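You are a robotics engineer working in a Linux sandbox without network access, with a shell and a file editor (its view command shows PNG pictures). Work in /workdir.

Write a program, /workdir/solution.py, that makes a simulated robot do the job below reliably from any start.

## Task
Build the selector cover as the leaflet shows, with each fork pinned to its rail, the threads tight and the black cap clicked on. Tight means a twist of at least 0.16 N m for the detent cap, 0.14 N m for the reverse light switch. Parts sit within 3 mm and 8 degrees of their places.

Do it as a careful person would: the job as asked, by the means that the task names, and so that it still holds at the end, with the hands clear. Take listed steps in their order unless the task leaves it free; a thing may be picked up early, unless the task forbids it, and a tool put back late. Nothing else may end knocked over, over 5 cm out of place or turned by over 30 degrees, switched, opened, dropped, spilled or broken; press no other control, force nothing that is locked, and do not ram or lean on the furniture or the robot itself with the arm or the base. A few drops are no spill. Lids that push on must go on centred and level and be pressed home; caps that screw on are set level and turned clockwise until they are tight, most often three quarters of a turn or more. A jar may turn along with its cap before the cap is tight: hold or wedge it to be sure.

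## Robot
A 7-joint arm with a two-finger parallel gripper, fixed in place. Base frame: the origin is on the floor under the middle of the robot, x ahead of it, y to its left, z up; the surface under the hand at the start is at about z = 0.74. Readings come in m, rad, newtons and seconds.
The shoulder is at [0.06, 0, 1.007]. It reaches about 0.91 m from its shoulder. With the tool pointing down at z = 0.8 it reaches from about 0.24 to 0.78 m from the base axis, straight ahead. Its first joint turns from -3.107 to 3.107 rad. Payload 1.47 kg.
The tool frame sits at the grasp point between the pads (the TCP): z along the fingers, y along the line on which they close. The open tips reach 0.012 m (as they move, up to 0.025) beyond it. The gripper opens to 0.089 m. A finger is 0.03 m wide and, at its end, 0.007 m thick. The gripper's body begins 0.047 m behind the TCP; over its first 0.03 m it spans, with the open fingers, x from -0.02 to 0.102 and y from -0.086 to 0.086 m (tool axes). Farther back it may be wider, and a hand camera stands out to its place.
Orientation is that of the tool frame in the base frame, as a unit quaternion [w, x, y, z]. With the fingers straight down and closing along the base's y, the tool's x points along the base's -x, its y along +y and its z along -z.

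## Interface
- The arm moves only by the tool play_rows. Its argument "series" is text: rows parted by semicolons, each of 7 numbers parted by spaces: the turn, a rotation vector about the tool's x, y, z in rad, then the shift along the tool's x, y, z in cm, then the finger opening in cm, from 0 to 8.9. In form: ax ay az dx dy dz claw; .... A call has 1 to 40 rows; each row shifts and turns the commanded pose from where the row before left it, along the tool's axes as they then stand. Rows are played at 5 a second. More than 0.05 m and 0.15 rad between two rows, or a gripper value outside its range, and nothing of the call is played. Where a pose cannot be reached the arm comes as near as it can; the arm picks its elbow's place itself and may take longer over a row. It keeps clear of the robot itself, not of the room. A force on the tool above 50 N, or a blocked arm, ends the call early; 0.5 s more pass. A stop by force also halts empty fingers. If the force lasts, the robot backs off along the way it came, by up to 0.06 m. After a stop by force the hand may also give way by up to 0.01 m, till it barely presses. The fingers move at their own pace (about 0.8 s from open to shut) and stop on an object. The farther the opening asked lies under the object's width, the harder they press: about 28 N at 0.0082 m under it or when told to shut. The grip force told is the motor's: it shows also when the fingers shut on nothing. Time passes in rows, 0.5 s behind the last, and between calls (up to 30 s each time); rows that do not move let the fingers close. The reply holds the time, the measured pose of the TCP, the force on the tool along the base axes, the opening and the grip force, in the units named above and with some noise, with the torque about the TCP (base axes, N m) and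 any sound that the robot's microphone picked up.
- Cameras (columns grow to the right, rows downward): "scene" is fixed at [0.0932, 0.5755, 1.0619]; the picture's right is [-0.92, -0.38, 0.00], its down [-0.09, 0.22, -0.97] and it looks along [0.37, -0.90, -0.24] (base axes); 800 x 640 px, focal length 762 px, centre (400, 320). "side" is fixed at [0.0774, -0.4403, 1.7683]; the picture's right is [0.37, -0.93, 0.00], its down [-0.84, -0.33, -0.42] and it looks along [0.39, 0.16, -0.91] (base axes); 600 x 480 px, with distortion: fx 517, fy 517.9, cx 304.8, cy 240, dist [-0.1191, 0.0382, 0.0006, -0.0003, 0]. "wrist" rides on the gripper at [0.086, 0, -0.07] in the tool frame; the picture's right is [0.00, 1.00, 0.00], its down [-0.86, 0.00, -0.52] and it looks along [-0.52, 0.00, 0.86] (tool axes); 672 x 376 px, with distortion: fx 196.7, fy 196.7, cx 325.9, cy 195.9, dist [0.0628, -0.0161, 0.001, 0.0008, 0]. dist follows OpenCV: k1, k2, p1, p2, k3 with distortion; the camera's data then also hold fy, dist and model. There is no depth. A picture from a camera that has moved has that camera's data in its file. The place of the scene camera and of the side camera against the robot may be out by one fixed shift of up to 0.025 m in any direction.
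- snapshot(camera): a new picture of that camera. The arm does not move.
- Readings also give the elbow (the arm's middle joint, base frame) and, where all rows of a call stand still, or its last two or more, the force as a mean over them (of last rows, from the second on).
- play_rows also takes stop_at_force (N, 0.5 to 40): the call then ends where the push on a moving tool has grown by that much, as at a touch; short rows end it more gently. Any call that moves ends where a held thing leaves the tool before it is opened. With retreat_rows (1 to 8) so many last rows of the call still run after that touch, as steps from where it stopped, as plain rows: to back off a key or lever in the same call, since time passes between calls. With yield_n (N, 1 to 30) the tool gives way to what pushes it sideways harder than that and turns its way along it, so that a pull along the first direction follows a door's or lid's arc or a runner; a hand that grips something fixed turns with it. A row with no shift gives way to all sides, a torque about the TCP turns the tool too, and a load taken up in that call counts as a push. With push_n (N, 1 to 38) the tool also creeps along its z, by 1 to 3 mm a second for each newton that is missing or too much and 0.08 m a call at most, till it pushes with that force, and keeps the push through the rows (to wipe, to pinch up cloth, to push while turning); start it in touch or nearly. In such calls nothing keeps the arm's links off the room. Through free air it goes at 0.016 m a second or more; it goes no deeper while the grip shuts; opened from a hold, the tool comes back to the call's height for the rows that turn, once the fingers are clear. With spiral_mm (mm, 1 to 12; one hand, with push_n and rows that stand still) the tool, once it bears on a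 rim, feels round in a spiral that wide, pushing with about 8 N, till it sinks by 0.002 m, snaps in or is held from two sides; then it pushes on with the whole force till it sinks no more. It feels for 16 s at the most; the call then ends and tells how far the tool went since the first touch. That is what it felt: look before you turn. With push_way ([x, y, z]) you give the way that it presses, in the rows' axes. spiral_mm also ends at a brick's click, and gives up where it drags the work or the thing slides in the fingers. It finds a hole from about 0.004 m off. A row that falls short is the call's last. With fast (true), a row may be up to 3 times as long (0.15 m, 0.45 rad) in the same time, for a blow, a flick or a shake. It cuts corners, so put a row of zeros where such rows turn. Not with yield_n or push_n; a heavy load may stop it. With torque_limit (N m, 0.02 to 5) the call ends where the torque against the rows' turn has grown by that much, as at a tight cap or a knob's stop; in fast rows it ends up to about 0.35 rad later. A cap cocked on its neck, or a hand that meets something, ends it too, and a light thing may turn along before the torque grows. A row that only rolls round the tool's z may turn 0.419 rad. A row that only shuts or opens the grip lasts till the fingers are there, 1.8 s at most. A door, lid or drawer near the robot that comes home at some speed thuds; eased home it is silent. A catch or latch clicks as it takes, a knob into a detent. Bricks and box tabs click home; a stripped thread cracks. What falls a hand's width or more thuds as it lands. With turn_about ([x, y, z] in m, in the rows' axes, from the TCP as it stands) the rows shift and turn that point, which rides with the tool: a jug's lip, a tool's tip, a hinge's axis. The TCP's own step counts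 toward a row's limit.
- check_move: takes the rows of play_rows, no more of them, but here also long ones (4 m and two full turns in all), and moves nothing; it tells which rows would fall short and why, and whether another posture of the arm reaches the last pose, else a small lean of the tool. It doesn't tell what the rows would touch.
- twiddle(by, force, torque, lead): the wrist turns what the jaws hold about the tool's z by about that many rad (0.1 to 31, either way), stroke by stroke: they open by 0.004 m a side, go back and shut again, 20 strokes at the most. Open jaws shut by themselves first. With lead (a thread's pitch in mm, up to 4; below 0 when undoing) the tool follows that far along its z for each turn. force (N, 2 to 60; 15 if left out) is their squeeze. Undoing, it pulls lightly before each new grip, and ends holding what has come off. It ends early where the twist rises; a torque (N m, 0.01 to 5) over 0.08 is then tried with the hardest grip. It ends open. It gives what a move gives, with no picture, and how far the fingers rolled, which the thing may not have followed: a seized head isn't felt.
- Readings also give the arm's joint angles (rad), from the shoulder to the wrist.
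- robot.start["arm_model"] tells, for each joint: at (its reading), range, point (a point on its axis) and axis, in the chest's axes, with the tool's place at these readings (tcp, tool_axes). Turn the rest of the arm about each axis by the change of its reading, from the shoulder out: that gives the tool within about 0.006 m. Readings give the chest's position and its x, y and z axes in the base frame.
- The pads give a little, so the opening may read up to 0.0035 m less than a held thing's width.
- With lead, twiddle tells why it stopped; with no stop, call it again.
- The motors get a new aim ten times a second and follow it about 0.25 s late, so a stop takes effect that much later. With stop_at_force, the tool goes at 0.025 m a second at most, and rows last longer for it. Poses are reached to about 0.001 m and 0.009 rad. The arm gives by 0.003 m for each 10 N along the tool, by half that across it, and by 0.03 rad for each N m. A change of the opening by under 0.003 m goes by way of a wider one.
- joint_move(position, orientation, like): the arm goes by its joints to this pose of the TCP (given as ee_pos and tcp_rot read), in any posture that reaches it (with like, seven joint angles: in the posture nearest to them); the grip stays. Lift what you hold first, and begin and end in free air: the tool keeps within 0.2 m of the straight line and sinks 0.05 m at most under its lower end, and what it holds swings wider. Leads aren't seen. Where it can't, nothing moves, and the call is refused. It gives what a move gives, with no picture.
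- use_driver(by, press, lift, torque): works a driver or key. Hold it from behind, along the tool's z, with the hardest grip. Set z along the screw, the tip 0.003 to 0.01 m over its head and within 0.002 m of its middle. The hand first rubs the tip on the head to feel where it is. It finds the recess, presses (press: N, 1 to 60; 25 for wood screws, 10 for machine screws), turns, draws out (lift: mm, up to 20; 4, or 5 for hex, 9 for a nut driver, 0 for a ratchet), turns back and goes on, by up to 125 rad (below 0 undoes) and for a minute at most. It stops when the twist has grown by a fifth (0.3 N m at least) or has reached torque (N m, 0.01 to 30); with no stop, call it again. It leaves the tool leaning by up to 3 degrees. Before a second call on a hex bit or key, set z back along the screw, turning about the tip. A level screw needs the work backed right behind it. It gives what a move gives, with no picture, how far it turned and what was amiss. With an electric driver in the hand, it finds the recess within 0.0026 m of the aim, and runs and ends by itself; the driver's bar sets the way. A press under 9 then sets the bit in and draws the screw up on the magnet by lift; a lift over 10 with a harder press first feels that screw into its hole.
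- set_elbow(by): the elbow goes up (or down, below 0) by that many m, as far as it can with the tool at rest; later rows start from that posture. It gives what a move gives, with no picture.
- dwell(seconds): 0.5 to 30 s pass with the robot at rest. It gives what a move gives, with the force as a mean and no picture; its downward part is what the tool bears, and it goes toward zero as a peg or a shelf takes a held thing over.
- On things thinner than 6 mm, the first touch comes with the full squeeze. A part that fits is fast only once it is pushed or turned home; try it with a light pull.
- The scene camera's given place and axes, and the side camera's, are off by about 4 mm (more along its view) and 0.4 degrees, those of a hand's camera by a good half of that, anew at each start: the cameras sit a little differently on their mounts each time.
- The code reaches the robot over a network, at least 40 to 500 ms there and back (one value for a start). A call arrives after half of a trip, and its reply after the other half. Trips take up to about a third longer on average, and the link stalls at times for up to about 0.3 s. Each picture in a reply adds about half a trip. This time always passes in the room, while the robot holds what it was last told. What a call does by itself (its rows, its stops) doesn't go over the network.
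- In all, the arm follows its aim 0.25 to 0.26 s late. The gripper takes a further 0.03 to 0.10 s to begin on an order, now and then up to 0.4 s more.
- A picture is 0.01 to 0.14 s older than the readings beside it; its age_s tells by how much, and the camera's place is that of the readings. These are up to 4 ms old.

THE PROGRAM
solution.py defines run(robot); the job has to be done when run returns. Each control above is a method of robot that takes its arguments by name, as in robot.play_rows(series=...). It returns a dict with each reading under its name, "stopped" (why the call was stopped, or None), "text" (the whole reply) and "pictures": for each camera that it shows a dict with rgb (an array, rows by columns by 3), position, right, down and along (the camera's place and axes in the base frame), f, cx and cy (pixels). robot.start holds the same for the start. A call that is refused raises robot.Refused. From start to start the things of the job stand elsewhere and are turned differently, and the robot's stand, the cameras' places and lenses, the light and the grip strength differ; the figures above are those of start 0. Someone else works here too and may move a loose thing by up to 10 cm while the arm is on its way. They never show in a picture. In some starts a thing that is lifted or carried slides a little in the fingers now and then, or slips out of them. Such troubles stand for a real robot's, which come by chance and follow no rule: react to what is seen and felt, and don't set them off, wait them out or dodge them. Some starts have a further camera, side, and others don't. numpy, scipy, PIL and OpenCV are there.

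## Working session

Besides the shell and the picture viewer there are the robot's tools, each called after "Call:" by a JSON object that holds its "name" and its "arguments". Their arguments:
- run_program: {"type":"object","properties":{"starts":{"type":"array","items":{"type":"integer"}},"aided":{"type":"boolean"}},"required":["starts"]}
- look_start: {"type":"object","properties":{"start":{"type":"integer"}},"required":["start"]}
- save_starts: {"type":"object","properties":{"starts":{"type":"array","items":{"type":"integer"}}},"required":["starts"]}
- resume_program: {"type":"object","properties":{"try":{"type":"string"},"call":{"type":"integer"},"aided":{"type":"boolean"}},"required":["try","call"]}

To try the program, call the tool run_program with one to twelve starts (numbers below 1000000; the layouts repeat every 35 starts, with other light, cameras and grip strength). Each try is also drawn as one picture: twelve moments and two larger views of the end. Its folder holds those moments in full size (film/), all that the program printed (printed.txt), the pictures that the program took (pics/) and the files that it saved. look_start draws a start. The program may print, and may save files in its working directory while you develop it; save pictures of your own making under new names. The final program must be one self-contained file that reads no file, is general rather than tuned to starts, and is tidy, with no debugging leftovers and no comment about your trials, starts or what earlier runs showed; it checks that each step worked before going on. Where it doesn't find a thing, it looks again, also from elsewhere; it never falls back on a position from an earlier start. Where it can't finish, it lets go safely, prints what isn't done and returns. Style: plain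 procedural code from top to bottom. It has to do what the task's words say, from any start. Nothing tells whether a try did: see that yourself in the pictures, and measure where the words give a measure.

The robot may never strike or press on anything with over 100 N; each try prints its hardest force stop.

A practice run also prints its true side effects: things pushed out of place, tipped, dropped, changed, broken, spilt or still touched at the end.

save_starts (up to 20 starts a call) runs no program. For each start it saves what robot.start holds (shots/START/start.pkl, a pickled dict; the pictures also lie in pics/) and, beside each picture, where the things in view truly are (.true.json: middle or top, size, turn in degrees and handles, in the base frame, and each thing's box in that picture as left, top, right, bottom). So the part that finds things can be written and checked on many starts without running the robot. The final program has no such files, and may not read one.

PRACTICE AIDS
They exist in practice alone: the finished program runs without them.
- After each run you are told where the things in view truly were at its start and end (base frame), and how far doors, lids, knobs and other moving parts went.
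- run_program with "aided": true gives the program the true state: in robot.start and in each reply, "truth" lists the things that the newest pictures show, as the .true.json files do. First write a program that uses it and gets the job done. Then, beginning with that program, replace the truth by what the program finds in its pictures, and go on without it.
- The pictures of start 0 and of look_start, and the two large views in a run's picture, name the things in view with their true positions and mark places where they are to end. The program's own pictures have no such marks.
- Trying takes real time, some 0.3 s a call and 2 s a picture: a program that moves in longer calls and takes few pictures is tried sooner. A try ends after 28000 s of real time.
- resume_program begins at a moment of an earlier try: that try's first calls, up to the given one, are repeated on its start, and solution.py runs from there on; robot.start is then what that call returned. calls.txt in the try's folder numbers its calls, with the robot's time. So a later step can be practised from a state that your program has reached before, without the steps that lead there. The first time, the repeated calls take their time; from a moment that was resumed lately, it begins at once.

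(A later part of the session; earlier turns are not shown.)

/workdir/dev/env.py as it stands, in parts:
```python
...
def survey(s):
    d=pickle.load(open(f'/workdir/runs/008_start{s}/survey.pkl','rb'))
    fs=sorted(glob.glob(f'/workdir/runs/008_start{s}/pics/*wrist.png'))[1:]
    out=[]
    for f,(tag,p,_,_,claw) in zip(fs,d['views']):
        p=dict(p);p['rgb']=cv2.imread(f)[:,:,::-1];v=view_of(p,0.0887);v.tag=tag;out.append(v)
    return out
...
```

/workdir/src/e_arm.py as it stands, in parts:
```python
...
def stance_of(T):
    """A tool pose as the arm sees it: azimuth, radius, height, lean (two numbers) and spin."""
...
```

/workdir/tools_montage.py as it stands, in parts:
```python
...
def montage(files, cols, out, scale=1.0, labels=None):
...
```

```bash
cd /workdir; cat src/a_maths.py src/b_solids.py src/c_shapes.py
```

```text
"""Builds the selector cover.

The hand camera surveys the bench and shape models are fitted to the edges in its pictures.
Each part is then picked, measured in the hand, fitted by touch and checked.
Shapes are given in millimetres; everything else is in metres, radians and newtons.
"""
from types import SimpleNamespace as Record

import cv2
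import numpy as np
from scipy import ndimage
from scipy.spatial import ConvexHull, cKDTree
from scipy.spatial.transform import Rotation

MM = 0.001
DEG = np.pi / 180
X, Y, Z = np.eye(3)


# ---------------------------------------------------------------- poses

def unit(v):
    v = np.asarray(v, float)
    return v / (np.linalg.norm(v, axis=-1, keepdims=True) + 1e-12)


def wrap(angle):
    return (angle + np.pi) % (2 * np.pi) - np.pi


def turn(vector):
    return Rotation.from_rotvec(vector).as_matrix()


def turn_of(matrix):
    return Rotation.from_matrix(matrix).as_rotvec()


def pose(place=(0, 0, 0), axes=np.eye(3)):
    place, axes = np.asarray(place, float), np.asarray(axes, float)
    T = np.zeros(np.broadcast_shapes(place.shape[:-1], axes.shape[:-2]) + (4, 4))
    T[..., :3, :3], T[..., :3, 3], T[..., 3, 3] = axes, place, 1
    return T


def axes_from(z, x):
    z = unit(z)
    x = unit(x - z * np.sum(z * x, -1, keepdims=True))
    return np.stack(np.broadcast_arrays(x, np.cross(z, x), z), -1)


def inverse(T):
    return np.linalg.inv(T)


def apply(T, points):
    return np.asarray(points) @ T[:3, :3].T + T[:3, 3]


def shifted(T, by):
    return pose(by) @ T


def turned(T, vector, about):
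    R = turn(vector)
    return pose(about - R @ about, R) @ T


def heading(angle):
    return np.stack([np.cos(angle), np.sin(angle), np.zeros_like(angle)], -1)


def bearing(v):
    return np.arctan2(v[..., 1], v[..., 0])


def gap_between(A, B):
    return np.linalg.norm(A[:3, 3] - B[:3, 3]), np.linalg.norm(turn_of(A[:3, :3].T @ B[:3, :3]))


# ---------------------------------------------------------------- solids

def circle(radius, sides=24):
    return radius * 2 / (1 + np.cos(np.pi / sides)) * heading(np.arange(sides) * 2 * np.pi / sides)[:, :2]


def solid(corners, paint):
    return Record(corners=np.asarray(corners, float) * MM, paint=paint, hole=False)


def prism(outline, low, high, paint):
    return solid([(x, y, z) for x, y in outline for z in (low, high)], paint)


def box(xs, ys, zs, paint):
    return prism([(x, y) for x in xs for y in ys], *zs, paint)


def lathe(profile, paint, at=(0, 0), along=2):
    """A round piece along the x, y or z axis (0, 1, 2), from pairs of radius and height."""
    return solid([np.insert(p + at, along, height) for radius, height in profile for p in circle(radius)], paint)


def rod(radius, ends, paint, at=(0, 0), along=2):
    return lathe([(radius, end) for end in ends], paint, at, along)


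def hexagon(radius, ends, paint, at=(0, 0), phase=0):
    return prism(radius * heading(np.arange(phase, 360, 60) * DEG)[:, :2] + at, *ends, paint)


def bore(radius, ends, at=(0, 0), along=2):
    """A hole: it shows as its rims only."""
    piece = rod(radius, ends, 'hole', at, along)
    piece.hole = True
    return piece


def depth_in(shape, points):
    """How far each point lies inside each solid of a shape (below 0: outside)."""
    return -np.maximum.reduceat(points @ shape.planes[:, :3].T + shape.planes[:, 3], shape.firsts, axis=-1)


def edges_of(hull, spacing):
    """Samples along a hull's edges: place, stretch, and the normals of the two faces."""
    rows = []
    for face, (triangle, others) in enumerate(zip(hull.simplices, hull.neighbors)):
        for k, other in enumerate(others):
            n1, n2 = hull.equations[[face, other], :3]
            if other > face and n1 @ n2 < 0.9999:
                a, b = hull.points[np.delete(triangle, k)]
                count = max(1, round(np.linalg.norm(b - a) / spacing))
                rows += [(a + (b - a) * (i + 0.5) / count, (b - a) / count, n1, n2) for i in range(count)]
    return np.array(rows)


def skin_of(hull, spacing):
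    """Samples over a hull's faces: place and normal."""
    a, b, c = hull.points[hull.simplices].transpose(1, 0, 2)
    areas = np.cumsum(np.linalg.norm(np.cross(b - a, c - a), axis=1) / 2)
    count = int(areas[-1] / spacing ** 2) + 4
    face = np.searchsorted(areas, (np.arange(count) + 0.5) / count * areas[-1])
    u, v = (np.outer([0.7548777, 0.5698403], np.arange(count) + 1) % 1)[..., None]
    u, v = np.where(u + v > 1, (1 - u, 1 - v), (u, v))
    return np.stack([a[face] + u * (b - a)[face] + v * (c - a)[face], hull.equations[face, :3]], 1)


def shape_of(pieces, spacing=2.0):
    """Joins convex pieces and samples the edges and faces that stay on the outside."""
    solids = [p for p in pieces if not p.hole]
    hulls = [ConvexHull(p.corners) for p in solids]
    planes = [np.unique(h.equations.round(7), axis=0) for h in hulls]
    shape = Record(solids=solids, planes=np.vstack(planes).astype(np.float32),
                   firsts=np.cumsum([0] + [len(p) for p in planes[:-1]]),
                   corners=np.vstack([p.corners for p in solids]))
    edges, skins, paints = [], [], []
    for piece, hull in zip(solids, hulls):
        rows = edges_of(hull, spacing * MM)
        across = np.cross(unit(rows[:, 1]), rows[:, 2])
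        probes = rows[:, None, 0] + 0.15 * MM * (heading(np.arange(7.5, 360, 15) * DEG)[:, :2] @ np.stack([rows[:, 2], across], 1))
        filled = np.array([(depth_in(shape, p).max(1) > 0).mean() for p in probes])
        smooth = np.sum(rows[:, 2] * rows[:, 3], 1) > 0.95
        edges.append(rows[np.where(smooth, filled < 0.6, (abs(filled - 0.5) > 0.06) & (filled < 0.95))])
        skin = skin_of(hull, 1.3 * spacing * MM)
        skins.append(skin[depth_in(shape, skin[:, 0] + 0.3 * MM * skin[:, 1]).max(1) < 0])
        paints += [piece.paint] * len(skins[-1])
    for piece in pieces:
        if piece.hole:
            hull = ConvexHull(piece.corners)
            rows = edges_of(hull, spacing * MM)
            rows = rows[np.sum(rows[:, 2] * rows[:, 3], 1) < 0.95]
            axis = unit(piece.corners[-1] - piece.corners[len(piece.corners) // 2 - 1])
            outward = axis * np.sign((rows[:, 0] - piece.corners.mean(0)) @ axis)[:, None]
            rows[:, 2], rows[:, 3] = outward, np.zeros(3)
            edges.append(rows[depth_in(shape, rows[:, 0] + 0.5 * MM * outward).max(1) < 0])
    shape.edges, shape.skin, shape.paints = np.vstack(edges), np.vstack(skins), np.array(paints)
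    shape.smooth = np.sum(shape.edges[:, 2] * shape.edges[:, 3], 1) > 0.95
    shape.middle = (shape.corners.min(0) + shape.corners.max(0)) / 2
    shape.radius = np.linalg.norm(shape.corners - shape.middle, axis=1).max()
    return shape


def hidden_by(shape, points, eye):
    """Which points the shape hides from the eye (all in the shape's frame)."""
    hidden = np.zeros(len(points), bool)
    ways = unit(eye - points)
    offset = shape.middle - points
    near = np.linalg.norm(offset - ways * np.maximum(np.sum(offset * ways, 1), 0)[:, None], axis=1) < shape.radius
    above = np.float32(points[near]) @ shape.planes[:, :3].T + (shape.planes[:, 3] + np.float32(0.2 * MM))
    rate = np.float32(ways[near]) @ shape.planes[:, :3].T + np.float32(1e-9)
    crossing = -above / rate
    enter = np.maximum.reduceat(np.where(rate < 0, crossing, 0), shape.firsts, axis=1)
    leave = np.minimum.reduceat(np.where(rate > 0, crossing, 1), shape.firsts, axis=1)
    hidden[near] = (np.maximum(enter, 0) < leave).any(1)
    return hidden


# ---------------------------------------------------------------- the hand

def tip_reach(opening):
    """How far the finger tips stand out beyond the TCP."""
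    return (np.sqrt(55 ** 2 - (opening / MM / 2 - 8.9) ** 2) - 29.85) * MM


def hand_pieces(opening):
    """The pads and ribs of the fingers, their links, the gripper's body and the camera."""
    inner, tip = opening / MM / 2, tip_reach(opening) / MM
    pad = [(x, y, z) for x, z in ((-12, 0), (12, 0), (-15, -3), (15, -3), (-15, -45), (15, -45)) for y in (0, 7)]
    rib = [(x, y, z) for x in (-9, 9) for y in (0, 13) for z in (-10, -45)]
    link = [(x, y, z) for x in (-16, 16) for y, z in ((0, -42), (16, -40), (36, -60), (36, -72), (0, -72))]
    fingers = [solid((np.array(part) + [0, inner, tip]) * [1, side, 1], 'hand') for part in (pad, rib, link) for side in (-1, 1)]
    body = [(x * side, y, z) for x, z in ((27, -47), (40, -77), (40, -160)) for side in (-1, 1) for y in (-55, 55)]
    return fingers + [solid(body, 'hand'), box((68, 102), (-22, 22), (-95, -52), 'hand')]


# ---------------------------------------------------------------- the parts

def cover_pieces():
    """Origin under the middle of the base; the rails run along y and go in from -y."""
    half = [(52, -67.7), (103.8, -58.7), (109.7, -51.5), (109.7, 6), (106, 14), (55.8, 67.8)]
    pieces = [box((-115, 115), (-75, 75), (0, 11.3), 'blue'),
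              prism([(s * x, y) for x, y in half for s in (-1, 1)], 11.3, 18.3, 'grey'),
              rod(12.7, (18.3, 29.8), 'grey', (-90, -38)), bore(7.3, (17, 29.8), (-90, -38)),
              rod(10, (18.3, 25.7), 'grey', (90, -38)), rod(4.7, (25.7, 35), 'grey', (90, -38))]
    for s in (-1, 1):
        x = 34 * s
        pieces += [box((x - 15.3, x + 15.3), (-33.3, 11.3), (18.3, 27.3), 'blue'),
                   box((27.8 * s, 47.7 * s), (-61.8, -44.2), (18.3, 53.7), 'grey'),
                   box((20.3 * s, 27.8 * s), (-58.5, -47.5), (18.3, 34.5), 'grey'),
                   box((x - 15, x + 15), (36, 64.2), (18.3, 53.8), 'grey'),
                   rod(10, (53.8, 62), 'grey', (x, 50)), bore(7, (50, 62), (x, 50)),
                   bore(6.2, (-61.8, -44.2), (x, 40), 1), bore(6.2, (36, 64.2), (x, 40), 1),
                   hexagon(5.2, (18.3, 21.6), 'grey', (91.7 * s, 2.1), 30)]
        for t in (-1, 1):
            pieces += [box((x + 12.85 * t, x + 15.3 * t), (-33.3, 11.3), (27.3, 31), 'blue'),
                       box((x - 12.85, x + 12.85), (-11 + 19.85 * t, -11 + 22.3 * t), (27.3, 31), 'blue'),
                       box((20.3 * s, 27.8 * s), (-53 + 5.5 * t, -53 + 8.8 * t), (18.3, 53.7), 'grey')]
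    return pieces


def fork_pieces(radius, paint):
    """Origin under the middle of the hub; the prongs stand at its +y end."""
    centre, radii = 26 + radius, (radius - 5.8, radius - 0.2)
    arc = np.linspace(np.pi, 2 * np.pi, 13)
    bow = [solid([(r * np.cos(a), y, centre + r * np.sin(a)) for r in radii for a in ends for y in (12.2, 17.8)], paint)
           for ends in zip(arc, arc[1:])]
    tips = [box(s * np.array(radii), (12.2, 17.8), (centre, centre + 8.8), paint) for s in (-1, 1)]
    return [box((-12, 12), (-19, 19), (0, 24), paint), box((-7.5, 7.5), (12.2, 17.8), (24, 28), paint),
            bore(6.1, (-19, 19), (0, 12), 1), bore(2.4, (0, 24), (0, -10)), *bow, *tips]


def rail_pieces():
    """Origin on the axis where the head ends; the shaft runs along +y, the pin hole along z."""
    return [rod(6, (0, 108.5), 'steel', along=1), rod(5, (108.5, 115.5), 'steel', along=1),
            lathe([(6, 115.5), (6, 127), (3.2, 130)], 'steel', along=1), bore(2.5, (-5.7, 5.7), (0, 41)),
            box((-9.8, 9.8), (-7.8, 0), (-8.7, 8.7), 'black'), box((-6, 6), (-17, -7.8), (-8.7, 8.7), 'black'),
            box((-9.8, 9.8), (-24.8, -17), (-8.7, 8.7), 'black')]


def round_pieces():
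    """The turned parts by name; each stands on its origin, with its axis along z."""
    return {
        'pin': [lathe([(0.8, 0), (2.3, 4.4), (2.3, 23.5)], 'steel'), rod(6.3, (23.5, 35), 'red')],
        'plunger': [lathe([(1.1, 0), (5.9, 4.9), (5.9, 28)], 'steel'), rod(2.9, (28, 38), 'steel')],
        'spring': [rod(5.2, (0.5, 15.5), 'navy')],
        'cap': [rod(14.3, (0, 18.5), 'gold'), rod(13.9, (18.5, 38), 'gold')],
        'breather': [rod(9.8, (0, 14.5), 'black')],
        'interlock': [lathe([(5, 9.8), (7, 11), (7, 43), (5, 44.2)], 'gold'),
                      lathe([(3, 0), (5, 2), (5, 9.8)], 'gold'), lathe([(5, 44.2), (5, 52), (3, 54)], 'gold')],
        'switch': [rod(5.5, (0, 10.3), 'steel'), hexagon(13.8, (10.3, 22), 'steel'), rod(9.8, (22, 32.7), 'green'),
                   box((-4.5, -3.5), (-3, 3), (32.7, 40), 'gold'), box((3.5, 4.5), (-3, 3), (32.7, 40), 'gold')]}


def all_shapes():
    shapes = {name: shape_of(pieces, 1.5) for name, pieces in round_pieces().items()}
    shapes.update({'big fork': shape_of(fork_pieces(28, 'gold')), 'small fork': shape_of(fork_pieces(22, 'grey')),
                   'rail': shape_of(rail_pieces()), 'cover': shape_of(cover_pieces(), 3)})
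    return shapes
```

```bash
cd /workdir; cat src/d_fitting.py src/e_arm.py
```

```text
# ---------------------------------------------------------------- fitting shapes to pictures

CAMERA = pose([0.0856, 0, -0.0704], axes_from([-0.5171, 0, 0.8559], Y))


def view_of(picture, opening):
    """A hand camera picture with its lens, its stated pose and the pixels that the hand leaves free."""
    right, along = np.array(picture['right']), np.array(picture['along'])
    view = Record(rgb=np.ascontiguousarray(picture['rgb']), dist=picture.get('dist', np.zeros(5)),
                  stated=pose(picture['position'], axes_from(along, right)), opening=opening,
                  focal=np.array([picture['f'], picture.get('fy', picture['f'])]),
                  centre=np.array([picture['cx'], picture['cy']]))
    view.tool = view.stated @ inverse(CAMERA)
    view.free = np.ones(view.rgb.shape[:2], np.uint8)
    for piece in hand_pieces(opening)[:-1]:
        points = apply(inverse(CAMERA), (piece.corners[:, None] + piece.corners).reshape(-1, 3) / 2)
        outline = project(view, points[points[:, 2] > 0.015]).round().astype(np.int32)
        cv2.fillConvexPoly(view.free, cv2.convexHull(outline), 0)
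    return view


def project(view, points):
    """Pixels of points that are given in the camera's frame."""
    k1, k2, p1, p2 = view.dist[:4]
    depth = np.maximum(points[..., 2], 0.005)
    x, y = points[..., 0] / depth, points[..., 1] / depth
    r2 = np.minimum(x * x + y * y, 4.0)
    gain = 1 + r2 * (k1 + k2 * r2) + 2 * (p1 * y + p2 * x) * (r2 < 4)
    return np.stack([x * gain + p2 * r2, y * gain + p1 * r2], -1) * view.focal + view.centre


def eye_of(cell, view):
    return view.stated @ cell.mount


def pixels_of(cell, view, points):
    return project(view, apply(inverse(eye_of(cell, view)), points))


def sample(image, pixels, smooth=True):
    """Values of an image at any array of pixels; zero outside of it."""
    flat = np.float32(pixels).reshape(-1, 2)
    grid = np.resize(flat, (len(flat) // 512 + 1, 512, 2))
    values = cv2.remap(image, grid, None, cv2.INTER_LINEAR if smooth else cv2.INTER_NEAREST)
    return values.reshape((-1,) + image.shape[2:])[:len(flat)].reshape(pixels.shape[:-1] + image.shape[2:])


def in_sight(cell, view, points, things):
    """Which points are in the picture, with neither the hand nor one of the things in front."""
    clear = sample(view.free, pixels_of(cell, view, points), False) > 0
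    eye = eye_of(cell, view)[:3, 3]
    for thing in things:
        back = inverse(thing.pose)
        clear[clear] = ~hidden_by(thing.shape, apply(back, points[clear]), apply(back, eye))
    return clear


def facing_edges(shape, eye):
    """Edge samples that are turned toward an eye given in the shape's frame."""
    front = np.einsum('ik,ijk->ij', eye - shape.edges[:, 0], shape.edges[:, 2:]) > 0
    return np.flatnonzero(np.where(shape.smooth, front[:, 0] != front[:, 1], front.any(1)))


def seen_edges(cell, view, thing, others):
    index = facing_edges(thing.shape, apply(inverse(thing.pose), eye_of(cell, view)[:3, 3]))
    return index[in_sight(cell, view, apply(thing.pose, thing.shape.edges[index, 0]), [thing, *others])]


def match_edges(cell, view, thing, index, reach):
    """Searches across each edge sample for the nearest step in colour, up to `reach` pixels."""
    eye = eye_of(cell, view)
    points = apply(thing.pose, thing.shape.edges[index, 0])
    stretch = thing.shape.edges[index, 1] @ thing.pose[:3, :3].T
    across = unit(np.cross(points - eye[:3, 3], stretch))
    here, aside, ahead = pixels_of(cell, view, np.stack([points, points + across * 1e-4, points + stretch]))
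    normal = unit((ahead - here)[:, ::-1] * [1, -1])
    scale = np.sum((aside - here) * normal, 1) / 1e-4
    steps = np.arange(-reach - 1, reach + 1.1, 0.5)
    line = here[:, None] + steps[:, None] * normal[:, None]
    beside = 0.7 * unit(ahead - here)[:, None]
    colours = sum(np.float32(sample(view.rgb, line + k * beside)) for k in (-1, 0, 1)) / 3
    slope = np.linalg.norm(colours[:, 2:] - colours[:, :-2], axis=2) / np.sqrt(colours[:, 1:-1].mean(2) + 20)
    before, peak, after = slope[:, :-2], slope[:, 1:-1], slope[:, 2:]
    merit = ((peak >= before) & (peak > after)) * np.sqrt(peak) * np.exp(-(steps[2:-2] / reach) ** 2)
    best = (np.arange(len(index)), merit.argmax(1))
    fine = 0.25 * (after[best] - before[best]) / np.maximum(2 * peak[best] - before[best] - after[best], 1e-6)
    strength = np.where(merit[best] > 0, peak[best] ** 2 / (peak[best] ** 2 + 1), 0)
    return Record(points=points, across=across * scale[:, None], eye=eye, strength=strength,
                  off=steps[2:-2][best[1]] + np.clip(fine, -0.25, 0.25),
                  length=np.minimum(np.linalg.norm(ahead - here, axis=1), 3))


def nudged(T, step, about):
    return shifted(turned(T, step[3:], about), step[:3])


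def fit(cell, views, thing, play, others=(), reaches=(5, 3, 2, 1.5), mount_play=None):
    """Moves a thing until its edges lie on those in the views; returns the share that does.

    `play` is the 6 x 6 covariance of its pose (shift, then turn about its middle, in base axes).
    With `mount_play` the camera's seat on the hand is corrected along with it.
    """
    size = 6 if mount_play is None else 12
    prior = np.zeros((size, size))
    prior[:6, :6] = np.linalg.inv(play)
    if mount_play is not None:
        prior[6:, 6:] = np.linalg.inv(mount_play)
    moved, support = np.zeros(size), 0.0
    for stage, reach in enumerate(reaches):
        if stage % 2 == 0:
            seen = [(view, seen_edges(cell, view, thing, others)) for view in views]
        found = [match_edges(cell, view, thing, index, reach) for view, index in seen if len(index)]
        if not found:
            return 0.0
        middle = apply(thing.pose, thing.shape.middle)
        J = np.vstack([np.hstack([m.across, np.cross(m.points - middle, m.across), -m.across @ m.eye[:3, :3],
                                  np.cross(m.across, m.points - m.eye[:3, 3]) @ m.eye[:3, :3]])[:, :size] for m in found])
        off, strength, length = (np.concatenate([getattr(m, k) for m in found]) for k in ('off', 'strength', 'length'))
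        step = np.zeros(size)
        for width in np.array([0.7, 0.45, 0.3, 0.3]) * reach:
            weight = 0.2 * strength * length / (1 + ((off - J @ step) / width) ** 2) ** 2
            information = prior + J.T @ (J * weight[:, None])
            step = np.linalg.solve(information, J.T @ (weight * off) - prior @ moved)
        moved += step
        thing.pose = nudged(thing.pose, step[:6], middle)
        if mount_play is not None:
            cell.mount = cell.mount @ pose(step[6:9], turn(step[9:]))
        support = np.sum(length * strength * np.exp(-(off - J @ step) ** 2)) / length.sum()
        thing.doubt = np.linalg.inv(information)[:6, :6]
    return support


def spread(shift, tilt=0.0, yaw=None, lift=None):
    """Covariance of a pose from its likely errors in millimetres and degrees."""
    errors = [shift * MM, shift * MM, (shift if lift is None else lift) * MM,
              tilt * DEG, tilt * DEG, (tilt if yaw is None else yaw) * DEG]
    return np.diag(np.square(errors) + 1e-12)


# ---------------------------------------------------------------- the arm

SHOULDER = np.array([0.06, 0, 1.007])
DOWN = np.diag([1.0, -1, -1])
TABLE = 0.74
WIDE = 0.089


def tool_of(reply):
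    w, x, y, z = reply['tcp_rot']
    return pose(reply['ee_pos'], Rotation.from_quat([x, y, z, w]).as_matrix())


def stance_of(T):
    """A tool pose as the arm sees it: azimuth, radius, height, lean (two numbers) and spin."""
    offset = T[..., :3, 3] - SHOULDER
    azimuth = bearing(offset)
    R = turn(-azimuth[..., None] * Z) @ T[..., :3, :3]
    hinge = np.cross(-Z, R[..., 2])
    lean = unit(hinge) * np.arctan2(np.linalg.norm(hinge, axis=-1), -R[..., 2, 2])[..., None]
    spin = bearing((turn(-lean) @ R)[..., 0])
    return np.stack([azimuth, np.hypot(offset[..., 0], offset[..., 1]), T[..., 2, 3], lean[..., 0], lean[..., 1], spin], -1)


def pose_at(stance):
    azimuth, radius, height, side, pitch, spin = np.moveaxis(np.asarray(stance, float), -1, 0)[..., None]
    place = SHOULDER * [1, 1, 0] + radius * heading(azimuth[..., 0]) + height * Z
    return pose(place, turn(azimuth * Z) @ turn(side * X + pitch * Y) @ turn(spin * Z) @ DOWN)


def chain(model, joints):
    """Tool poses, joint places and joint axes for rows of joint angles."""
    T = pose(np.tile(SHOULDER * Z, (len(joints), 1)))
    places, axes = [], []
    for angles, at, point, axis in zip(joints.T, model['at'], np.array(model['point']), unit(model['axis'])):
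        places.append(T[:, :3, :3] @ point + T[:, :3, 3])
        axes.append(T[:, :3, :3] @ axis)
        R = turn((angles - at)[:, None] * axis)
        T = T @ pose(point - R @ point, R)
    tool = pose(model['tcp'], axes_from(model['tool_axes'][2], np.array(model['tool_axes'][0])))
    return T @ tool, np.stack(places, 1), np.stack(axes, 1)


def postures(model, targets):
    """Elbow-up joint angles for tool poses, the joints' places, and the room left to the arm's limits (rad)."""
    stance = stance_of(targets)
    joints = np.tile([0, 0.3, 0, 1.7, 0, 1.0, 0], (len(targets), 1))
    joints[:, 0], joints[:, 6] = stance[:, 0], -stance[:, 5]
    for _ in range(14):
        tools, places, axes = chain(model, joints)
        miss = np.hstack([targets[:, :3, 3] - tools[:, :3, 3],
                          0.25 * turn_of(targets[:, :3, :3] @ tools[:, :3, :3].transpose(0, 2, 1))])
        J = np.concatenate([np.cross(axes, tools[:, None, :3, 3] - places), 0.25 * axes], 2)
        step = (J @ np.linalg.solve(J.transpose(0, 2, 1) @ J + 1e-5 * np.eye(6), miss[..., None]))[..., 0]
        joints += step / np.maximum(1, abs(step).max(1, keepdims=True) / 0.25)
    joints[:, 6] = wrap(joints[:, 6])
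    low, high = np.array(model['range']).T
    room = np.minimum(np.minimum(joints - low, high - joints).min(1) - 0.1, joints[:, 3] - 0.55)
    return joints, places, np.where(np.linalg.norm(miss, axis=1) < 0.001, room, -1)


def unwound(stance, last_joint):
    """The stance with its spin counted the way that the arm's last joint gets there."""
    return stance + np.eye(6)[5] * 2 * np.pi * np.round((-last_joint - stance[5]) / (2 * np.pi))


def spaced(pose_of, step, twist=0.14):
    """Poses along a path (a function of 0 to 1) that are close enough to be rows."""
    count = 1
    while True:
        poses = [pose_of(f) for f in np.linspace(0, 1, count + 1)]
        excess = (np.array([gap_between(a, b) for a, b in zip(poses, poses[1:])]) / [step, twist]).max()
        if excess <= 1:
            return poses[1:]
        count = max(count + 1, int(count * excess))


def line(A, B, step=0.02):
    swing = turn_of(B[:3, :3] @ A[:3, :3].T)
    return spaced(lambda f: pose(A[:3, 3] + f * (B[:3, 3] - A[:3, 3]), turn(f * swing) @ A[:3, :3]), step)


def rows_of(start, poses, opening):
    steps = [inverse(a) @ b for a, b in zip([start] + poses, poses)]
    return '; '.join(' '.join('%.6f' % v for v in (*turn_of(D[:3, :3]), *D[:3, 3] * 100, opening * 100)) for D in steps)


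def note(cell, reply, aim=None):
    """Keeps a reply; without an aim, the tool's measured pose is the one that rows go on from."""
    cell.reply, cell.tool = reply, tool_of(reply)
    cell.aim = cell.tool if aim is None else aim
    return reply


def play(cell, poses, **options):
    """Plays tool poses; returns why they were cut short, or None."""
    for first in range(0, len(poses), 40):
        batch = poses[first:first + 40]
        reply = cell.robot.play_rows(series=rows_of(cell.aim, batch, cell.claw), **options)
        stop = reply['stopped'] or ('out of reach' if 'out of reach' in reply['text'] else None)
        note(cell, reply, None if stop or 'push_n' in options or 'yield_n' in options else batch[-1])
        if stop:
            return stop
    return None
```

```bash
cd /workdir; cat dev/env.py dev/parts.py dev/mech0.py dev/m1.py dev/build.sh dev/sh.py; ls start0 start0/pics shots/0 shots/0/pics
```

```text
import sys,glob,json,pickle,time,os
sys.path.insert(0,'/workdir');sys.path.insert(0,'/workdir/dev')
for _f in sorted(glob.glob('/workdir/src/*.py')): exec(compile(open(_f).read(),_f,'exec'))
np.set_printoptions(precision=4,suppress=True,linewidth=200)
from tools_montage import montage
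from tools_truth import truth
import cam as _cam
def pkview(path,opening=0.0887):
    r=pickle.load(open(path,'rb')); return view_of(list(r['pictures'].values())[0],opening)
def fview(path,opening=0.0887): return view_of(_cam.load(path),opening)
def survey(s):
    d=pickle.load(open(f'/workdir/runs/008_start{s}/survey.pkl','rb'))
    fs=sorted(glob.glob(f'/workdir/runs/008_start{s}/pics/*wrist.png'))[1:]
    out=[]
    for f,(tag,p,_,_,claw) in zip(fs,d['views']):
        p=dict(p);p['rgb']=cv2.imread(f)[:,:,::-1];v=view_of(p,0.0887);v.tag=tag;out.append(v)
    return out
def overlay(cell,view,things,scale=3,pad=15,others=(),box_=None,col=(0,0,255),draw=True):
    px=np.vstack([pixels_of(cell,view,apply(t.pose,t.shape.corners)) for t in things])
    h,w=view.rgb.shape[:2]
    x0,y0=np.clip(px.min(0)-pad,0,[w-2,h-2]).astype(int);x1,y1=np.clip(px.max(0)+pad,[x0+2,y0+2],[w,h]).astype(int)
    if box_: x0,y0,x1,y1=box_
    im=cv2.resize(np.ascontiguousarray(view.rgb[y0:y1,x0:x1,::-1]),None,fx=scale,fy=scale,interpolation=cv2.INTER_CUBIC)
    for t in things if draw else []:
        idx=seen_edges(cell,view,t,[o for o in list(things)+list(others) if o is not t])
        if not len(idx): continue
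        p=pixels_of(cell,view,apply(t.pose,t.shape.edges[idx,0]))
        for u in ((p-[x0,y0]+0.5)*scale-0.5).round().astype(int):
            if 0<=u[0]<im.shape[1] and 0<=u[1]<im.shape[0]: im[u[1]:u[1]+1+(scale>3),u[0]:u[0]+1+(scale>3)]=col
    return im
def flat(x,y,yaw,z=0.74): return pose([x,y,z],turn(yaw*Z))
exec(open('/workdir/dev/refine.py').read())
def lathe(profile,paint,at=(0,0),along=2):
    return solid([np.insert(p+at,along,z) for r,z in profile for p in circle(r)],paint)
def fork(p):
    P=[box((-p.hw,p.hw),(-19,19),(0,p.hz),'body'),box((-p.nw,p.nw),(p.y0,p.y1),(p.hz,p.zc-p.ro+2),'body'),bore(p.br,(-19,19),(0,p.bz),1),bore(p.pr,(0,p.hz),(0,p.py))]
    A=np.linspace(np.pi,2*np.pi,13)
    for a,b in zip(A,A[1:]):
        P.append(solid([(r*np.cos(t),y,p.zc+r*np.sin(t)) for r in(p.ri,p.ro) for t in(a,b) for y in(p.y0,p.y1)],'body'))
    for s in(-1,1): P.append(box((s*p.ri,s*p.ro),(p.y0,p.y1),(p.zc,p.top),'body'))
    return P
def rail(p):
    return [rod(p.r,(0,p.g0),'steel',along=1),rod(p.gr,(p.g0,p.g1),'steel',along=1),lathe([(p.r,p.g1),(p.r,p.t0),(p.tr,p.t1)],'steel',along=1),bore(p.pr,(-5.6,5.6),(0,p.py)),
      box((-p.hx,p.hx),(p.h1,0),(-p.hz,p.hz),'black'),box((-p.wx,p.wx),(p.h2,p.h1),(-p.wz,p.wz),'black'),box((-p.hx,p.hx),(p.h3,p.h2),(-p.hz,p.hz),'black')]
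def pin(p): return [lathe([(p.tr,0),(p.r,p.tz),(p.r,p.hz)],'steel'),rod(p.hr,(p.hz,35),'red')]
def plunger(p): return [lathe([(p.tr,0),(p.r,p.tz),(p.r,p.hz)],'steel'),rod(p.sr,(p.hz,38),'steel')]
def cap(p): return [rod(p.r,(0,p.mz),'gold'),rod(p.r2,(p.mz,38),'gold')]
def breather(p): return [rod(p.r,(0,p.h),'black')]
def spring(p): return [rod(p.r,(0,p.h),'blue')]
def interlock(p): return [lathe([(p.r0,-p.b1),(p.r,-p.b0),(p.r,p.b0),(p.r0,p.b1)],'gold')]+[lathe([(p.e,s*p.b1),(p.e,s*p.e0),(p.e1,s*27)],'gold') for s in(-1,1)]
def switch(p): return [rod(p.r,(0,p.z0),'steel'),prism(p.hr*heading(np.arange(0,360,60)*DEG)[:,:2],p.z0,p.z1,'steel'),rod(p.gr,(p.z1,p.z2),'green')]+[box((s*p.bx-0.5,s*p.bx+0.5),(-p.by,p.by),(p.z2,40),'gold') for s in(-1,1)]
PARS={'big shift fork':(fork,dict(hw=12,hz=26,nw=7,y0=13,y1=19,zc=56,ro=28,ri=23,top=63,br=6.2,bz=13,pr=2.7,py=-9)),
'small shift fork':(fork,dict(hw=12,hz=26,nw=7,y0=13,y1=19,zc=50,ro=22,ri=17,top=57,br=6.2,bz=13,pr=2.7,py=-9)),
'selector rail':(rail,dict(r=6,g0=109,g1=115,gr=4.5,t0=125,t1=129,tr=3.5,pr=2.7,py=42,hx=10,hz=9,h1=-8,h2=-18,h3=-26,wx=6,wz=8.9)),
'fork pin':(pin,dict(tr=1,r=2.5,tz=4,hz=21,hr=6.5)),'detent plunger':(plunger,dict(tr=1.5,r=6,tz=5,hz=28,sr=3)),
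'detent cap':(cap,dict(r=14,r2=14.2,mz=19)),'breather cap':(breather,dict(r=10,h=15)),'detent spring':(spring,dict(r=5.5,h=16)),
'interlock plunger':(interlock,dict(r=7,r0=5.5,b0=15.5,b1=17,e=5,e0=25.5,e1=3.5)),
'reverse light switch':(switch,dict(r=6,z0=10,hr=13.85,z1=20,gr=10,z2=32,bx=4,by=3))}
def mounts():
    if os.path.exists('/workdir/tmp/mounts.pkl'): return pickle.load(open('/workdir/tmp/mounts.pkl','rb'))
def from_truth(t,shape):
    R=turn(t['yaw']*DEG*Z)
    if t['name']=='interlock plunger': R=R@turn(np.pi/2*Y)
    return pose(np.array(t['centre'])-R@shape.middle,R)
def near(cell,views,p,n=6,far=0.3):
    ok=[(np.linalg.norm(eye_of(cell,v)[:3,3]-p),k) for k,v in enumerate(views) if in_sight(cell,v,p[None],[])[0]]
    return [views[k] for d,k in sorted(ok)[:n] if d<far]

import pickle
np.set_printoptions(precision=2,suppress=True,linewidth=200)
NAMES={'big shift fork':'big fork','small shift fork':'small fork','selector rail':'rail','fork pin':'pin','detent plunger':'plunger','detent spring':'spring','interlock plunger':'interlock','detent cap':'cap','reverse light switch':'switch','breather cap':'breather','selector cover':'cover'}
def connect(robot):
    cell=Record(robot=robot,model=robot.start['arm_model'],claw=WIDE,mount=np.eye(4),shapes=all_shapes())
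    note(cell,robot.start);return cell
def L(*a):
    with open('log.txt','a') as f: print(*a,file=f)
def say(cell,tag):
    r=cell.reply;extra=[l for l in r['text'].split('\n') if l.split(':')[0] not in('t','stops so far','ee_pos','tcp_rot','force','wrist_torque','grip_width','gripper_force','joint angles','elbow','chest position','chest axes','mean force',"joints allow a turn about the tool's z of")]
    L('  ',tag,'t',r['t'],'tcp',apply(inverse(cell.cover.pose),cell.tool[:3,3])*1000 if hasattr(cell,'cover') else '','F',np.array(r.get('mean force',r['force']))@cell.cover.pose[:3,:3] if hasattr(cell,'cover') else '','w',r['grip_width'],r['gripper_force'],'q3',r['joint angles'][2],[e[:260] for e in extra])
def travel(cell,T,height=0.87):
    a=unwound(stance_of(cell.aim),cell.reply['joint angles'][6]);q,_,room=postures(cell.model,T[None]);b=unwound(stance_of(T),q[0,6])
    a2,b2=a.copy(),b.copy();a2[2]=max(a[2],height);b2[2]=max(b[2],height)
    P=line(cell.aim,pose_at(a2),0.04)+spaced(lambda f:pose_at(a2+f*(b2-a2)),0.045)+line(pose_at(b2),T,0.03)
    s=play(cell,P+[T])
    if s: say(cell,'TRAVEL '+s)
    return s
def settle(cell,T,tol=0.0005):
    for k in range(3):
        e=T[:3,3]-cell.tool[:3,3]
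        if np.linalg.norm(e[:2])<tol and abs(e[2])<2*tol: break
        A=shifted(cell.aim,e*0.8);play(cell,[A,A])
    if gap_between(T,cell.tool)[0]>0.001: L('   settle',k,(T[:3,3]-cell.tool[:3,3])*1000,gap_between(T,cell.tool)[1]/DEG)
def look(cell):
    r=cell.robot.snapshot(camera='wrist');cell.truth=r.get('truth');return view_of(r['pictures']['wrist'],cell.reply['grip_width'])
def grip(cell,w):
    cell.claw=w;return play(cell,[cell.aim,cell.aim])
def from_truth(cell,t):
    name=NAMES[t['name']];shape=cell.shapes[name];R=turn(t['yaw']*DEG*Z)
    if name=='interlock': R=R@turn(np.pi/2*Y)
    return Record(name=name,shape=shape,pose=pose(np.array(t['centre'])-R@shape.middle,R),tilt=t['tilt'])
def calibrate(cell):
    c=cell.cover.pose[:3,3];views=[]
    for spin,pitch in [(0,25),(1.6,0),(2.6,0),(-2.6,0),(-1.6,0)]:
        s=stance_of(pose(c*[1,1,0]+0.86*Z,DOWN));s[3:]=0,-pitch*DEG,spin
        T=pose_at(s);T=shifted(T,-0.03*unit(T[:3,0]*[1,1,0]));travel(cell,T,0.86);views.append(look(cell))
    sup=fit(cell,views,cell.cover,spread(3,0,2,0),mount_play=np.diag([0.002**2,0.002**2,0.005**2]+[0.005**2]*3),reaches=(6,4,3,2,1.5,1.5))
    L('calib',round(sup,2),cell.mount[:3,3]*1000,turn_of(cell.mount[:3,:3])/DEG)
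def grasp_of(name,twist=0):
    """tool pose in part frame, width"""
    spec={'big fork':((0,-6,7),X,24),'small fork':((0,-6,7),X,24),'rail':((0,-17,-3),X,19.6),'pin':((0,0,25.5),X,12.6),'plunger':((0,0,19.5),X,11.8),'spring':((0,0,4),X,10.6),'cap':((0,0,22),X,28),'switch':((0,0,12),Y,24),'breather':((0,0,4),X,19.8),'interlock':((5,0,27),Y,14)}[name]
    down=X if name=='interlock' else -Z
    R=axes_from(down,np.cross(spec[1],down))@turn(twist*Z)
    return pose(np.array(spec[0])*MM-down*tip_reach(spec[2]*MM),R),spec[2]*MM
def spin(T): return stance_of(T)[5]
def tr(cell,name):
    for t in cell.truth:
        if NAMES.get(t['name'])==name: L('   truth',name,apply(inverse(cell.cover.pose),t['centre'])*1000,round(wrap(t['yaw']*DEG-bearing(cell.cover.pose[:3,0]))/DEG),t['tilt'])
def pick(cell,th,goal,twists=(0,np.pi)):
    best=None
    for tw in twists:
        G,w=grasp_of(th.name,tw);cost=max(abs(spin(th.pose@G)),abs(spin(goal@G)))
        if best is None or cost<best[0]: best=cost,tw
    G,w=grasp_of(th.name,best[1]);cell.claw=w+0.016
    T=th.pose@G;views=[]
    for off in ([0,0.04,-0.05],[-0.05,-0.04,-0.05]):
        travel(cell,T@pose(off),0.87 if not views else 0);views.append(look(cell))
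    p0=th.pose.copy();sup=fit(cell,views,th,spread(2,3 if th.name=='rail' else 0.3,3,0.5),reaches=(4,3,2,1.5))
    L(th.name,'fit',round(sup,2),(apply(th.pose,th.shape.middle)-apply(p0,th.shape.middle))*1000,turn_of(th.pose[:3,:3]@p0[:3,:3].T)/DEG)
    T=th.pose@G;play(cell,line(cell.aim,T@pose([0,0,-0.03]))+line(T@pose([0,0,-0.03]),T,0.01)+[T]);settle(cell,T)
    grip(cell,max(0,w-0.0085));0
    H=inverse(cell.tool)@th.pose;H0=inverse(G);H0[[0,2],3]=H[[0,2],3];H=H0
    A=shifted(cell.aim,[0,0,0.06]);s=play(cell,line(cell.aim,A,0.015)+[A,A,A]);say(cell,'lift')
    v=look(cell);h=Record(shape=th.shape,pose=v.tool@H);p0=h.pose.copy();sup=fit(cell,[v],h,spread(1,1),reaches=(3,2,1.5))
    L('   inhand',round(sup,2),(apply(h.pose,th.shape.middle)-apply(p0,th.shape.middle))@v.tool[:3,:3]*1000,turn_of(h.pose[:3,:3]@p0[:3,:3].T)@v.tool[:3,:3]/DEG)
    return inverse(H),w
def recover(cell):
    v=look(cell);p0=cell.cover.pose.copy();sup=fit(cell,[v],cell.cover,spread(2,0,1,0),reaches=(3,2,1.5))
    L('   cover',round(sup,2),(cell.cover.pose[:3,3]-p0[:3,3])*1000,turn_of(cell.cover.pose[:3,:3]@p0[:3,:3].T)/DEG)
def seat(cell,local): return cell.cover.pose@local
def sync(cell):
    T=cell.tool;x,y,z,w=Rotation.from_matrix(T[:3,:3]).as_quat()
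    note(cell,cell.robot.joint_move(position=list(T[:3,3]),orientation=[w,x,y,z],like=cell.reply['joint angles']),T)
def release(cell,w,name):
    grip(cell,w+0.008);A=shifted(cell.aim,[0,0,0.06]);play(cell,line(cell.aim,A,0.015)+[A]);sync(cell);look(cell);tr(cell,name)
def lower(cell,local,G,above,force=6,beyond=0.002,way=-Z,step=0.0015):
    d=cell.cover.pose[:3,:3]@way
    travel(cell,shifted(seat(cell,local)@G,-d*above));recover(cell);T=seat(cell,local)@G
    A=shifted(T,-d*above);play(cell,[A]);settle(cell,A)
    play(cell,line(cell.aim,shifted(cell.aim,d*(above+beyond)),step),stop_at_force=force);say(cell,'lowered')
    L('   short by',(cell.tool[:3,3]-T[:3,3])@cell.cover.pose[:3,:3]*1000)
    return T
def start(robot):
    cell=connect(robot);cell.things=[from_truth(cell,t) for t in robot.start['truth'] if t['name'] in NAMES]
    cell.cover=[t for t in cell.things if t.name=='cover'][0];return cell
def get(cell,name,k=0): return [t for t in cell.things if t.name==name][k]
def at(x,y,z,R=np.eye(3)): return pose(np.array([x,y,z])*MM,R)
def resumed(robot,s):
    import sys;sys.path.insert(0,'/workdir')
    import os;cwd=os.getcwd();os.chdir('/workdir')
    from tools_truth import truth
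    T=truth(s);model=pickle.load(open(f'shots/{s}/start.pkl','rb'))['arm_model'];os.chdir(cwd)
    cell=Record(robot=robot,model=model,claw=0.05,mount=np.eye(4),shapes=all_shapes())
    note(cell,robot.dwell(seconds=0.5));cell.claw=cell.reply['grip_width']
    cell.things=[from_truth(cell,t) for t in T];cell.cover=get(cell,'cover')
    f=f'/workdir/tmp/cal{s}.pkl'
    if os.path.exists(f): cell.mount,cell.cover.pose=pickle.load(open(f,'rb'))
    else:
        cell.claw=WIDE;calibrate(cell);pickle.dump((cell.mount,cell.cover.pose),open(f,'wb'))
    return cell
def still(cell,tag,n=3):
    play(cell,[cell.aim]*n);say(cell,tag);L('      torque',np.array(cell.reply['wrist_torque'])@cell.cover.pose[:3,:3]*100,'rot',turn_of(cell.tool[:3,:3]@cell.ref[:3,:3].T)@cell.cover.pose[:3,:3]/DEG if hasattr(cell,'ref') else '')
def roll(cell,by,step=0.2): return [cell.aim@pose(axes=turn(Z*a)) for a in np.linspace(0,by,int(abs(by)/step)+2)[1:]]
def run(robot):
    cell=resumed(robot,23)
    for name,local,Q,n in(('cap',at(34.3,51,54),8,14),('switch',at(-90,-37.5,20,turn(-49*DEG*Z)),6,45)):
        T=seat(cell,local);best=min((abs(spin(T@grasp_of(name,tw)[0])),tw) for tw in np.arange(Q)*2*np.pi/Q)
        G,w=grasp_of(name,best[1]);cell.claw=w+0.012;travel(cell,shifted(T@G,[0,0,0.03]));sync(cell);play(cell,line(cell.aim,T@G,0.01)+[T@G]);settle(cell,T@G);grip(cell,0.0)
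        R0=cell.tool[:3,:3];out=[]
        for k in range(8):
            play(cell,roll(cell,-0.05)+[cell.aim@pose(axes=turn(Z*-0.05))]);out.append((turn_of(R0.T@cell.tool[:3,:3])[2],cell.reply['wrist_torque'][2]))
        L(name,'back',' '.join('%.2f:%.2f'%o for o in out));look(cell);tr(cell,name);out=[]
        for k in range(n):
            play(cell,roll(cell,0.05)+[cell.aim@pose(axes=turn(Z*0.05))]);out.append((turn_of(R0.T@cell.tool[:3,:3])[2],cell.reply['wrist_torque'][2],cell.reply['grip_width']*1000))
            if 'heard' in cell.reply['text']: say(cell,'sound %d'%k)
        L(name,'fwd',' '.join('%.2f:%.2f(%.1f)'%o for o in out),cell.reply['gripper_force']);look(cell);tr(cell,name);release(cell,w,name)
#!/bin/bash
# usage: build.sh [extra files]  -> solution.py
cd /workdir; cat src/*.py "$@" > solution.py; python -m py_compile solution.py && echo built $(wc -l < solution.py) lines
import sys,glob,cv2,numpy as np
sys.path.insert(0,'/workdir')
from tools_montage import montage
run=sys.argv[1];ims=[];lab=[]
run=sorted(glob.glob('/workdir/runs/%s*'%run))[-1] if run!='last' else sorted(glob.glob('/workdir/runs/*'))[-1]
for a in sys.argv[2:]:
    f=glob.glob(f'{run}/pics/{int(a):03d}_*.png')[0];im=cv2.imread(f)
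    if 'wrist' in f: im=cv2.resize(im[20:376,150:500],None,fx=1.25,fy=1.25,interpolation=cv2.INTER_CUBIC)
    else: im=cv2.resize(im,None,fx=0.55,fy=0.55,interpolation=cv2.INTER_AREA)
    ims.append(im);lab.append(a)
montage(ims,3,'/workdir/tmp/a.png',labels=lab)
shots/0:
pics
start.pkl

shots/0/pics:
000_scene.json
000_scene.png
000_scene.true.json
000_side.json
000_side.png
000_side.true.json
000_wrist.json
000_wrist.png
000_wrist.true.json

start0:
pics

start0/pics:
000_scene.json
000_scene.png
000_side.json
000_side.png
000_wrist.json
000_wrist.png
```

View /workdir/start0/pics/000_scene.png

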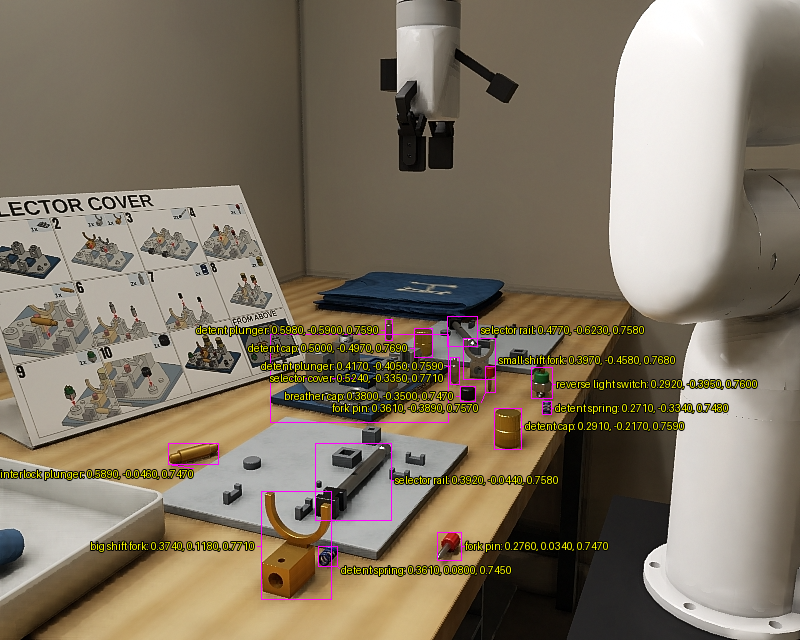

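View /workdir/start0/pics/000_side.png

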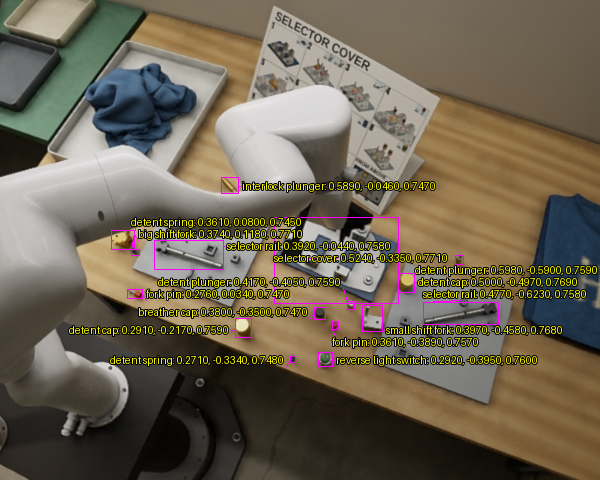

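```bash
cd /workdir; cat dev/ex4.py | head -40; cat tools_montage.py tools_truth.py dev/odd.py; cat > /tmp/a.py <<'E'
exec(open('/workdir/dev/env.py').read())
V=survey(0)
for v in V: print(v.tag,stance_of(v.tool))
montage([v.rgb[:,:,::-1].copy() for v in V[:6]],2,'/workdir/tmp/a.png')
E
python /tmp/a.py
```

```text
import pickle,os,socket,time
def run(robot):
    c=connect(robot)
    t0=time.time()
    tr=robot.start['truth']
    cov=np.array([t['centre'] for t in tr if t['name']=='selector cover'][0])
    pts=np.array([t['centre'][:2] for t in tr]);u=np.linalg.svd(pts-pts.mean(0))[2][0];u=np.r_[u,0];v=np.cross(u,Z)
    if v@(cov-SHOULDER)<0: u,v=-u,-v
    views=[]
    def shot(tag):
        p=robot.snapshot(camera='wrist')['pictures']['wrist']
        views.append((tag,{k:x for k,x in p.items() if k!='rgb'},c.reply['ee_pos'],c.reply['tcp_rot'],c.claw))
    goto(c,shifted(c.aim,[0,0,max(0,1.04-c.aim[2,3])]))
    azs=np.arange(-80,121,40)*DEG
    for az in azs:
        goto(c,eye_at(SHOULDER*[1,1,0]+0.5*heading(az)+1.14*Z,31*DEG));shot('high')
    for row,dv in enumerate([-0.19,-0.04]):
        for du in np.linspace(0.48,-0.48,8)*(1 if row==0 else -1):
            p=cov*[1,1,0]+u*du+v*dv+0.97*Z
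            d=(p-SHOULDER)*[1,1,0];r=np.linalg.norm(d);p=p+unit(d)*(np.clip(r,0.34,0.76)-r)
            goto(c,eye_at(p,28*DEG));shot('low')
    goto(c,eye_at(cov*[1,1,0]+0.97*Z,28*DEG))
    az=bearing(cov-SHOULDER)
    for spin,pitch,roll in [(0,25,0),(-1.6,0,0),(-2.6,0,0),(2.6,0,0),(1.6,0,0),(1.0,25,0)]:
        T=standing(cov*[1,1,0]+0.85*Z-0.0*heading(az),np.array([roll,-pitch,0])*DEG,spin)
        T=shifted(T,-0.04*unit(T[:3,0]*[1,1,0]))
        goto(c,T);shot('cover')
    pickle.dump(dict(views=views,log=c.log,model=robot.start['arm_model']),open('survey.pkl','wb'))
    print(socket.gethostname(),os.cpu_count(),round(time.time()-t0),round(time.process_time()))
import sys, cv2, numpy as np
def montage(files, cols, out, scale=1.0, labels=None):
    ims=[cv2.imread(f) if isinstance(f,str) else f for f in files]
    h=max(i.shape[0] for i in ims); w=max(i.shape[1] for i in ims)
    rows=(len(ims)+cols-1)//cols
    M=np.zeros((rows*h,cols*w,3),np.uint8)
    for k,i in enumerate(ims):
        i=i.copy()
        cv2.putText(i,str(labels[k]) if labels else str(k),(3,14),cv2.FONT_HERSHEY_SIMPLEX,0.5,(0,255,255),1)
        M[(k//cols)*h:(k//cols)*h+i.shape[0],(k%cols)*w:(k%cols)*w+i.shape[1]]=i
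    if scale!=1: M=cv2.resize(M,None,fx=scale,fy=scale,interpolation=cv2.INTER_AREA if scale<1 else cv2.INTER_CUBIC)
    cv2.imwrite(out,M)
import json, glob, numpy as np
def truth(i):
    out=[]
    for c in ('scene','wrist','side'):
        try: t=json.load(open(f'shots/{i}/pics/000_{c}.true.json'))['things']
        except FileNotFoundError: continue
        for x in t:
            if not any(y['name']==x['name'] and np.allclose(y['centre'],x['centre'],atol=2e-3) for y in out): out.append(x)
    return out
exec(open('/workdir/dev/env.py').read())
for i in range(35):
    T=truth(i);c=[t for t in T if t['name']=='selector cover'][0];C=flat(*c['centre'][:2],c['yaw']*DEG)
    out=[]
    for t in T:
        p=apply(inverse(C),t['centre'])*1000
        if t is not c and -235<p[1]<-60 and abs(abs(p[0])-34)<18+t['size'][0]*500 and t['foot_top_z'][1]>0.768 and 'shift' not in t['name']: out.append((t['name'].split()[-1],int(p[0]),int(p[1]),int(t['foot_top_z'][1]*1000-740)))
    r=[np.hypot(*(apply(C,[x,-0.2,0])-SHOULDER)[:2]) for x in(-.034,.034)]
    print(i,'r %.2f %.2f'%tuple(r),out)
high [-1.397   0.4632  1.0357  0.0025 -0.5427 -0.0007]
high [-0.6981  0.4633  1.0383 -0.0033 -0.5445 -0.0028]
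high [ 0.0025  0.4636  1.0336 -0.0058 -0.5423 -0.0032]
high [ 0.696   0.4634  1.0377  0.0001 -0.5413  0.0001]
high [ 1.3931  0.4653  1.0371 -0.0045 -0.5387  0.0052]
high [ 2.0888  0.4612  1.036  -0.0003 -0.5372  0.0061]
low [ 0.4949  0.2976  0.8664 -0.0009 -0.4927  0.001 ]
low [-0.139   0.2983  0.8678  0.0023 -0.4915  0.0022]
low [-0.6029  0.2976  0.8687  0.0053 -0.4956  0.0087]
low [-0.8483  0.3593  0.8688  0.0024 -0.4908  0.0026]
low [-0.985   0.4833  0.8702  0.0005 -0.4943  0.0031]
low [-1.0698  0.6083  0.8678 -0.0038 -0.4934 -0.0022]
low [-1.1278  0.7198  0.8667 -0.003  -0.4925  0.0009]
low [-1.1671  0.7199  0.8676  0.0036 -0.4934 -0.0023]
low [-1.0155  0.7195  0.8677  0.0007 -0.4925  0.0017]
low [-0.9532  0.7184  0.869   0.0009 -0.4927 -0.0027]
low [-0.8723  0.6722  0.8676  0.0033 -0.4932 -0.0014]
low [-0.7568  0.5576  0.8682 -0.0017 -0.4923 -0.0012]
low [-0.5885  0.4514  0.8697 -0.0008 -0.4961  0.0002]
low [-0.344   0.371   0.8681 -0.0034 -0.4953 -0.0019]
low [-0.0108  0.3256  0.8666 -0.0065 -0.4953 -0.0014]
low [ 0.3673  0.3256  0.8662  0.     -0.4868  0.0018]
cover [-0.6269  0.5347  0.8514 -0.001  -0.4399  0.002 ]
cover [-0.556   0.575   0.8512 -0.0007 -0.004  -1.6714]
cover [-0.5929  0.608   0.8521 -0.0041 -0.0039 -2.6298]
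cover [-0.6597  0.6077  0.8504 -0.0016 -0.0041  2.6357]
cover [-0.6948  0.5766  0.8514 -0.0066 -0.0052  1.6712]
cover [-0.6879  0.5538  0.8519  0.0261 -0.4395  1.062 ]
```

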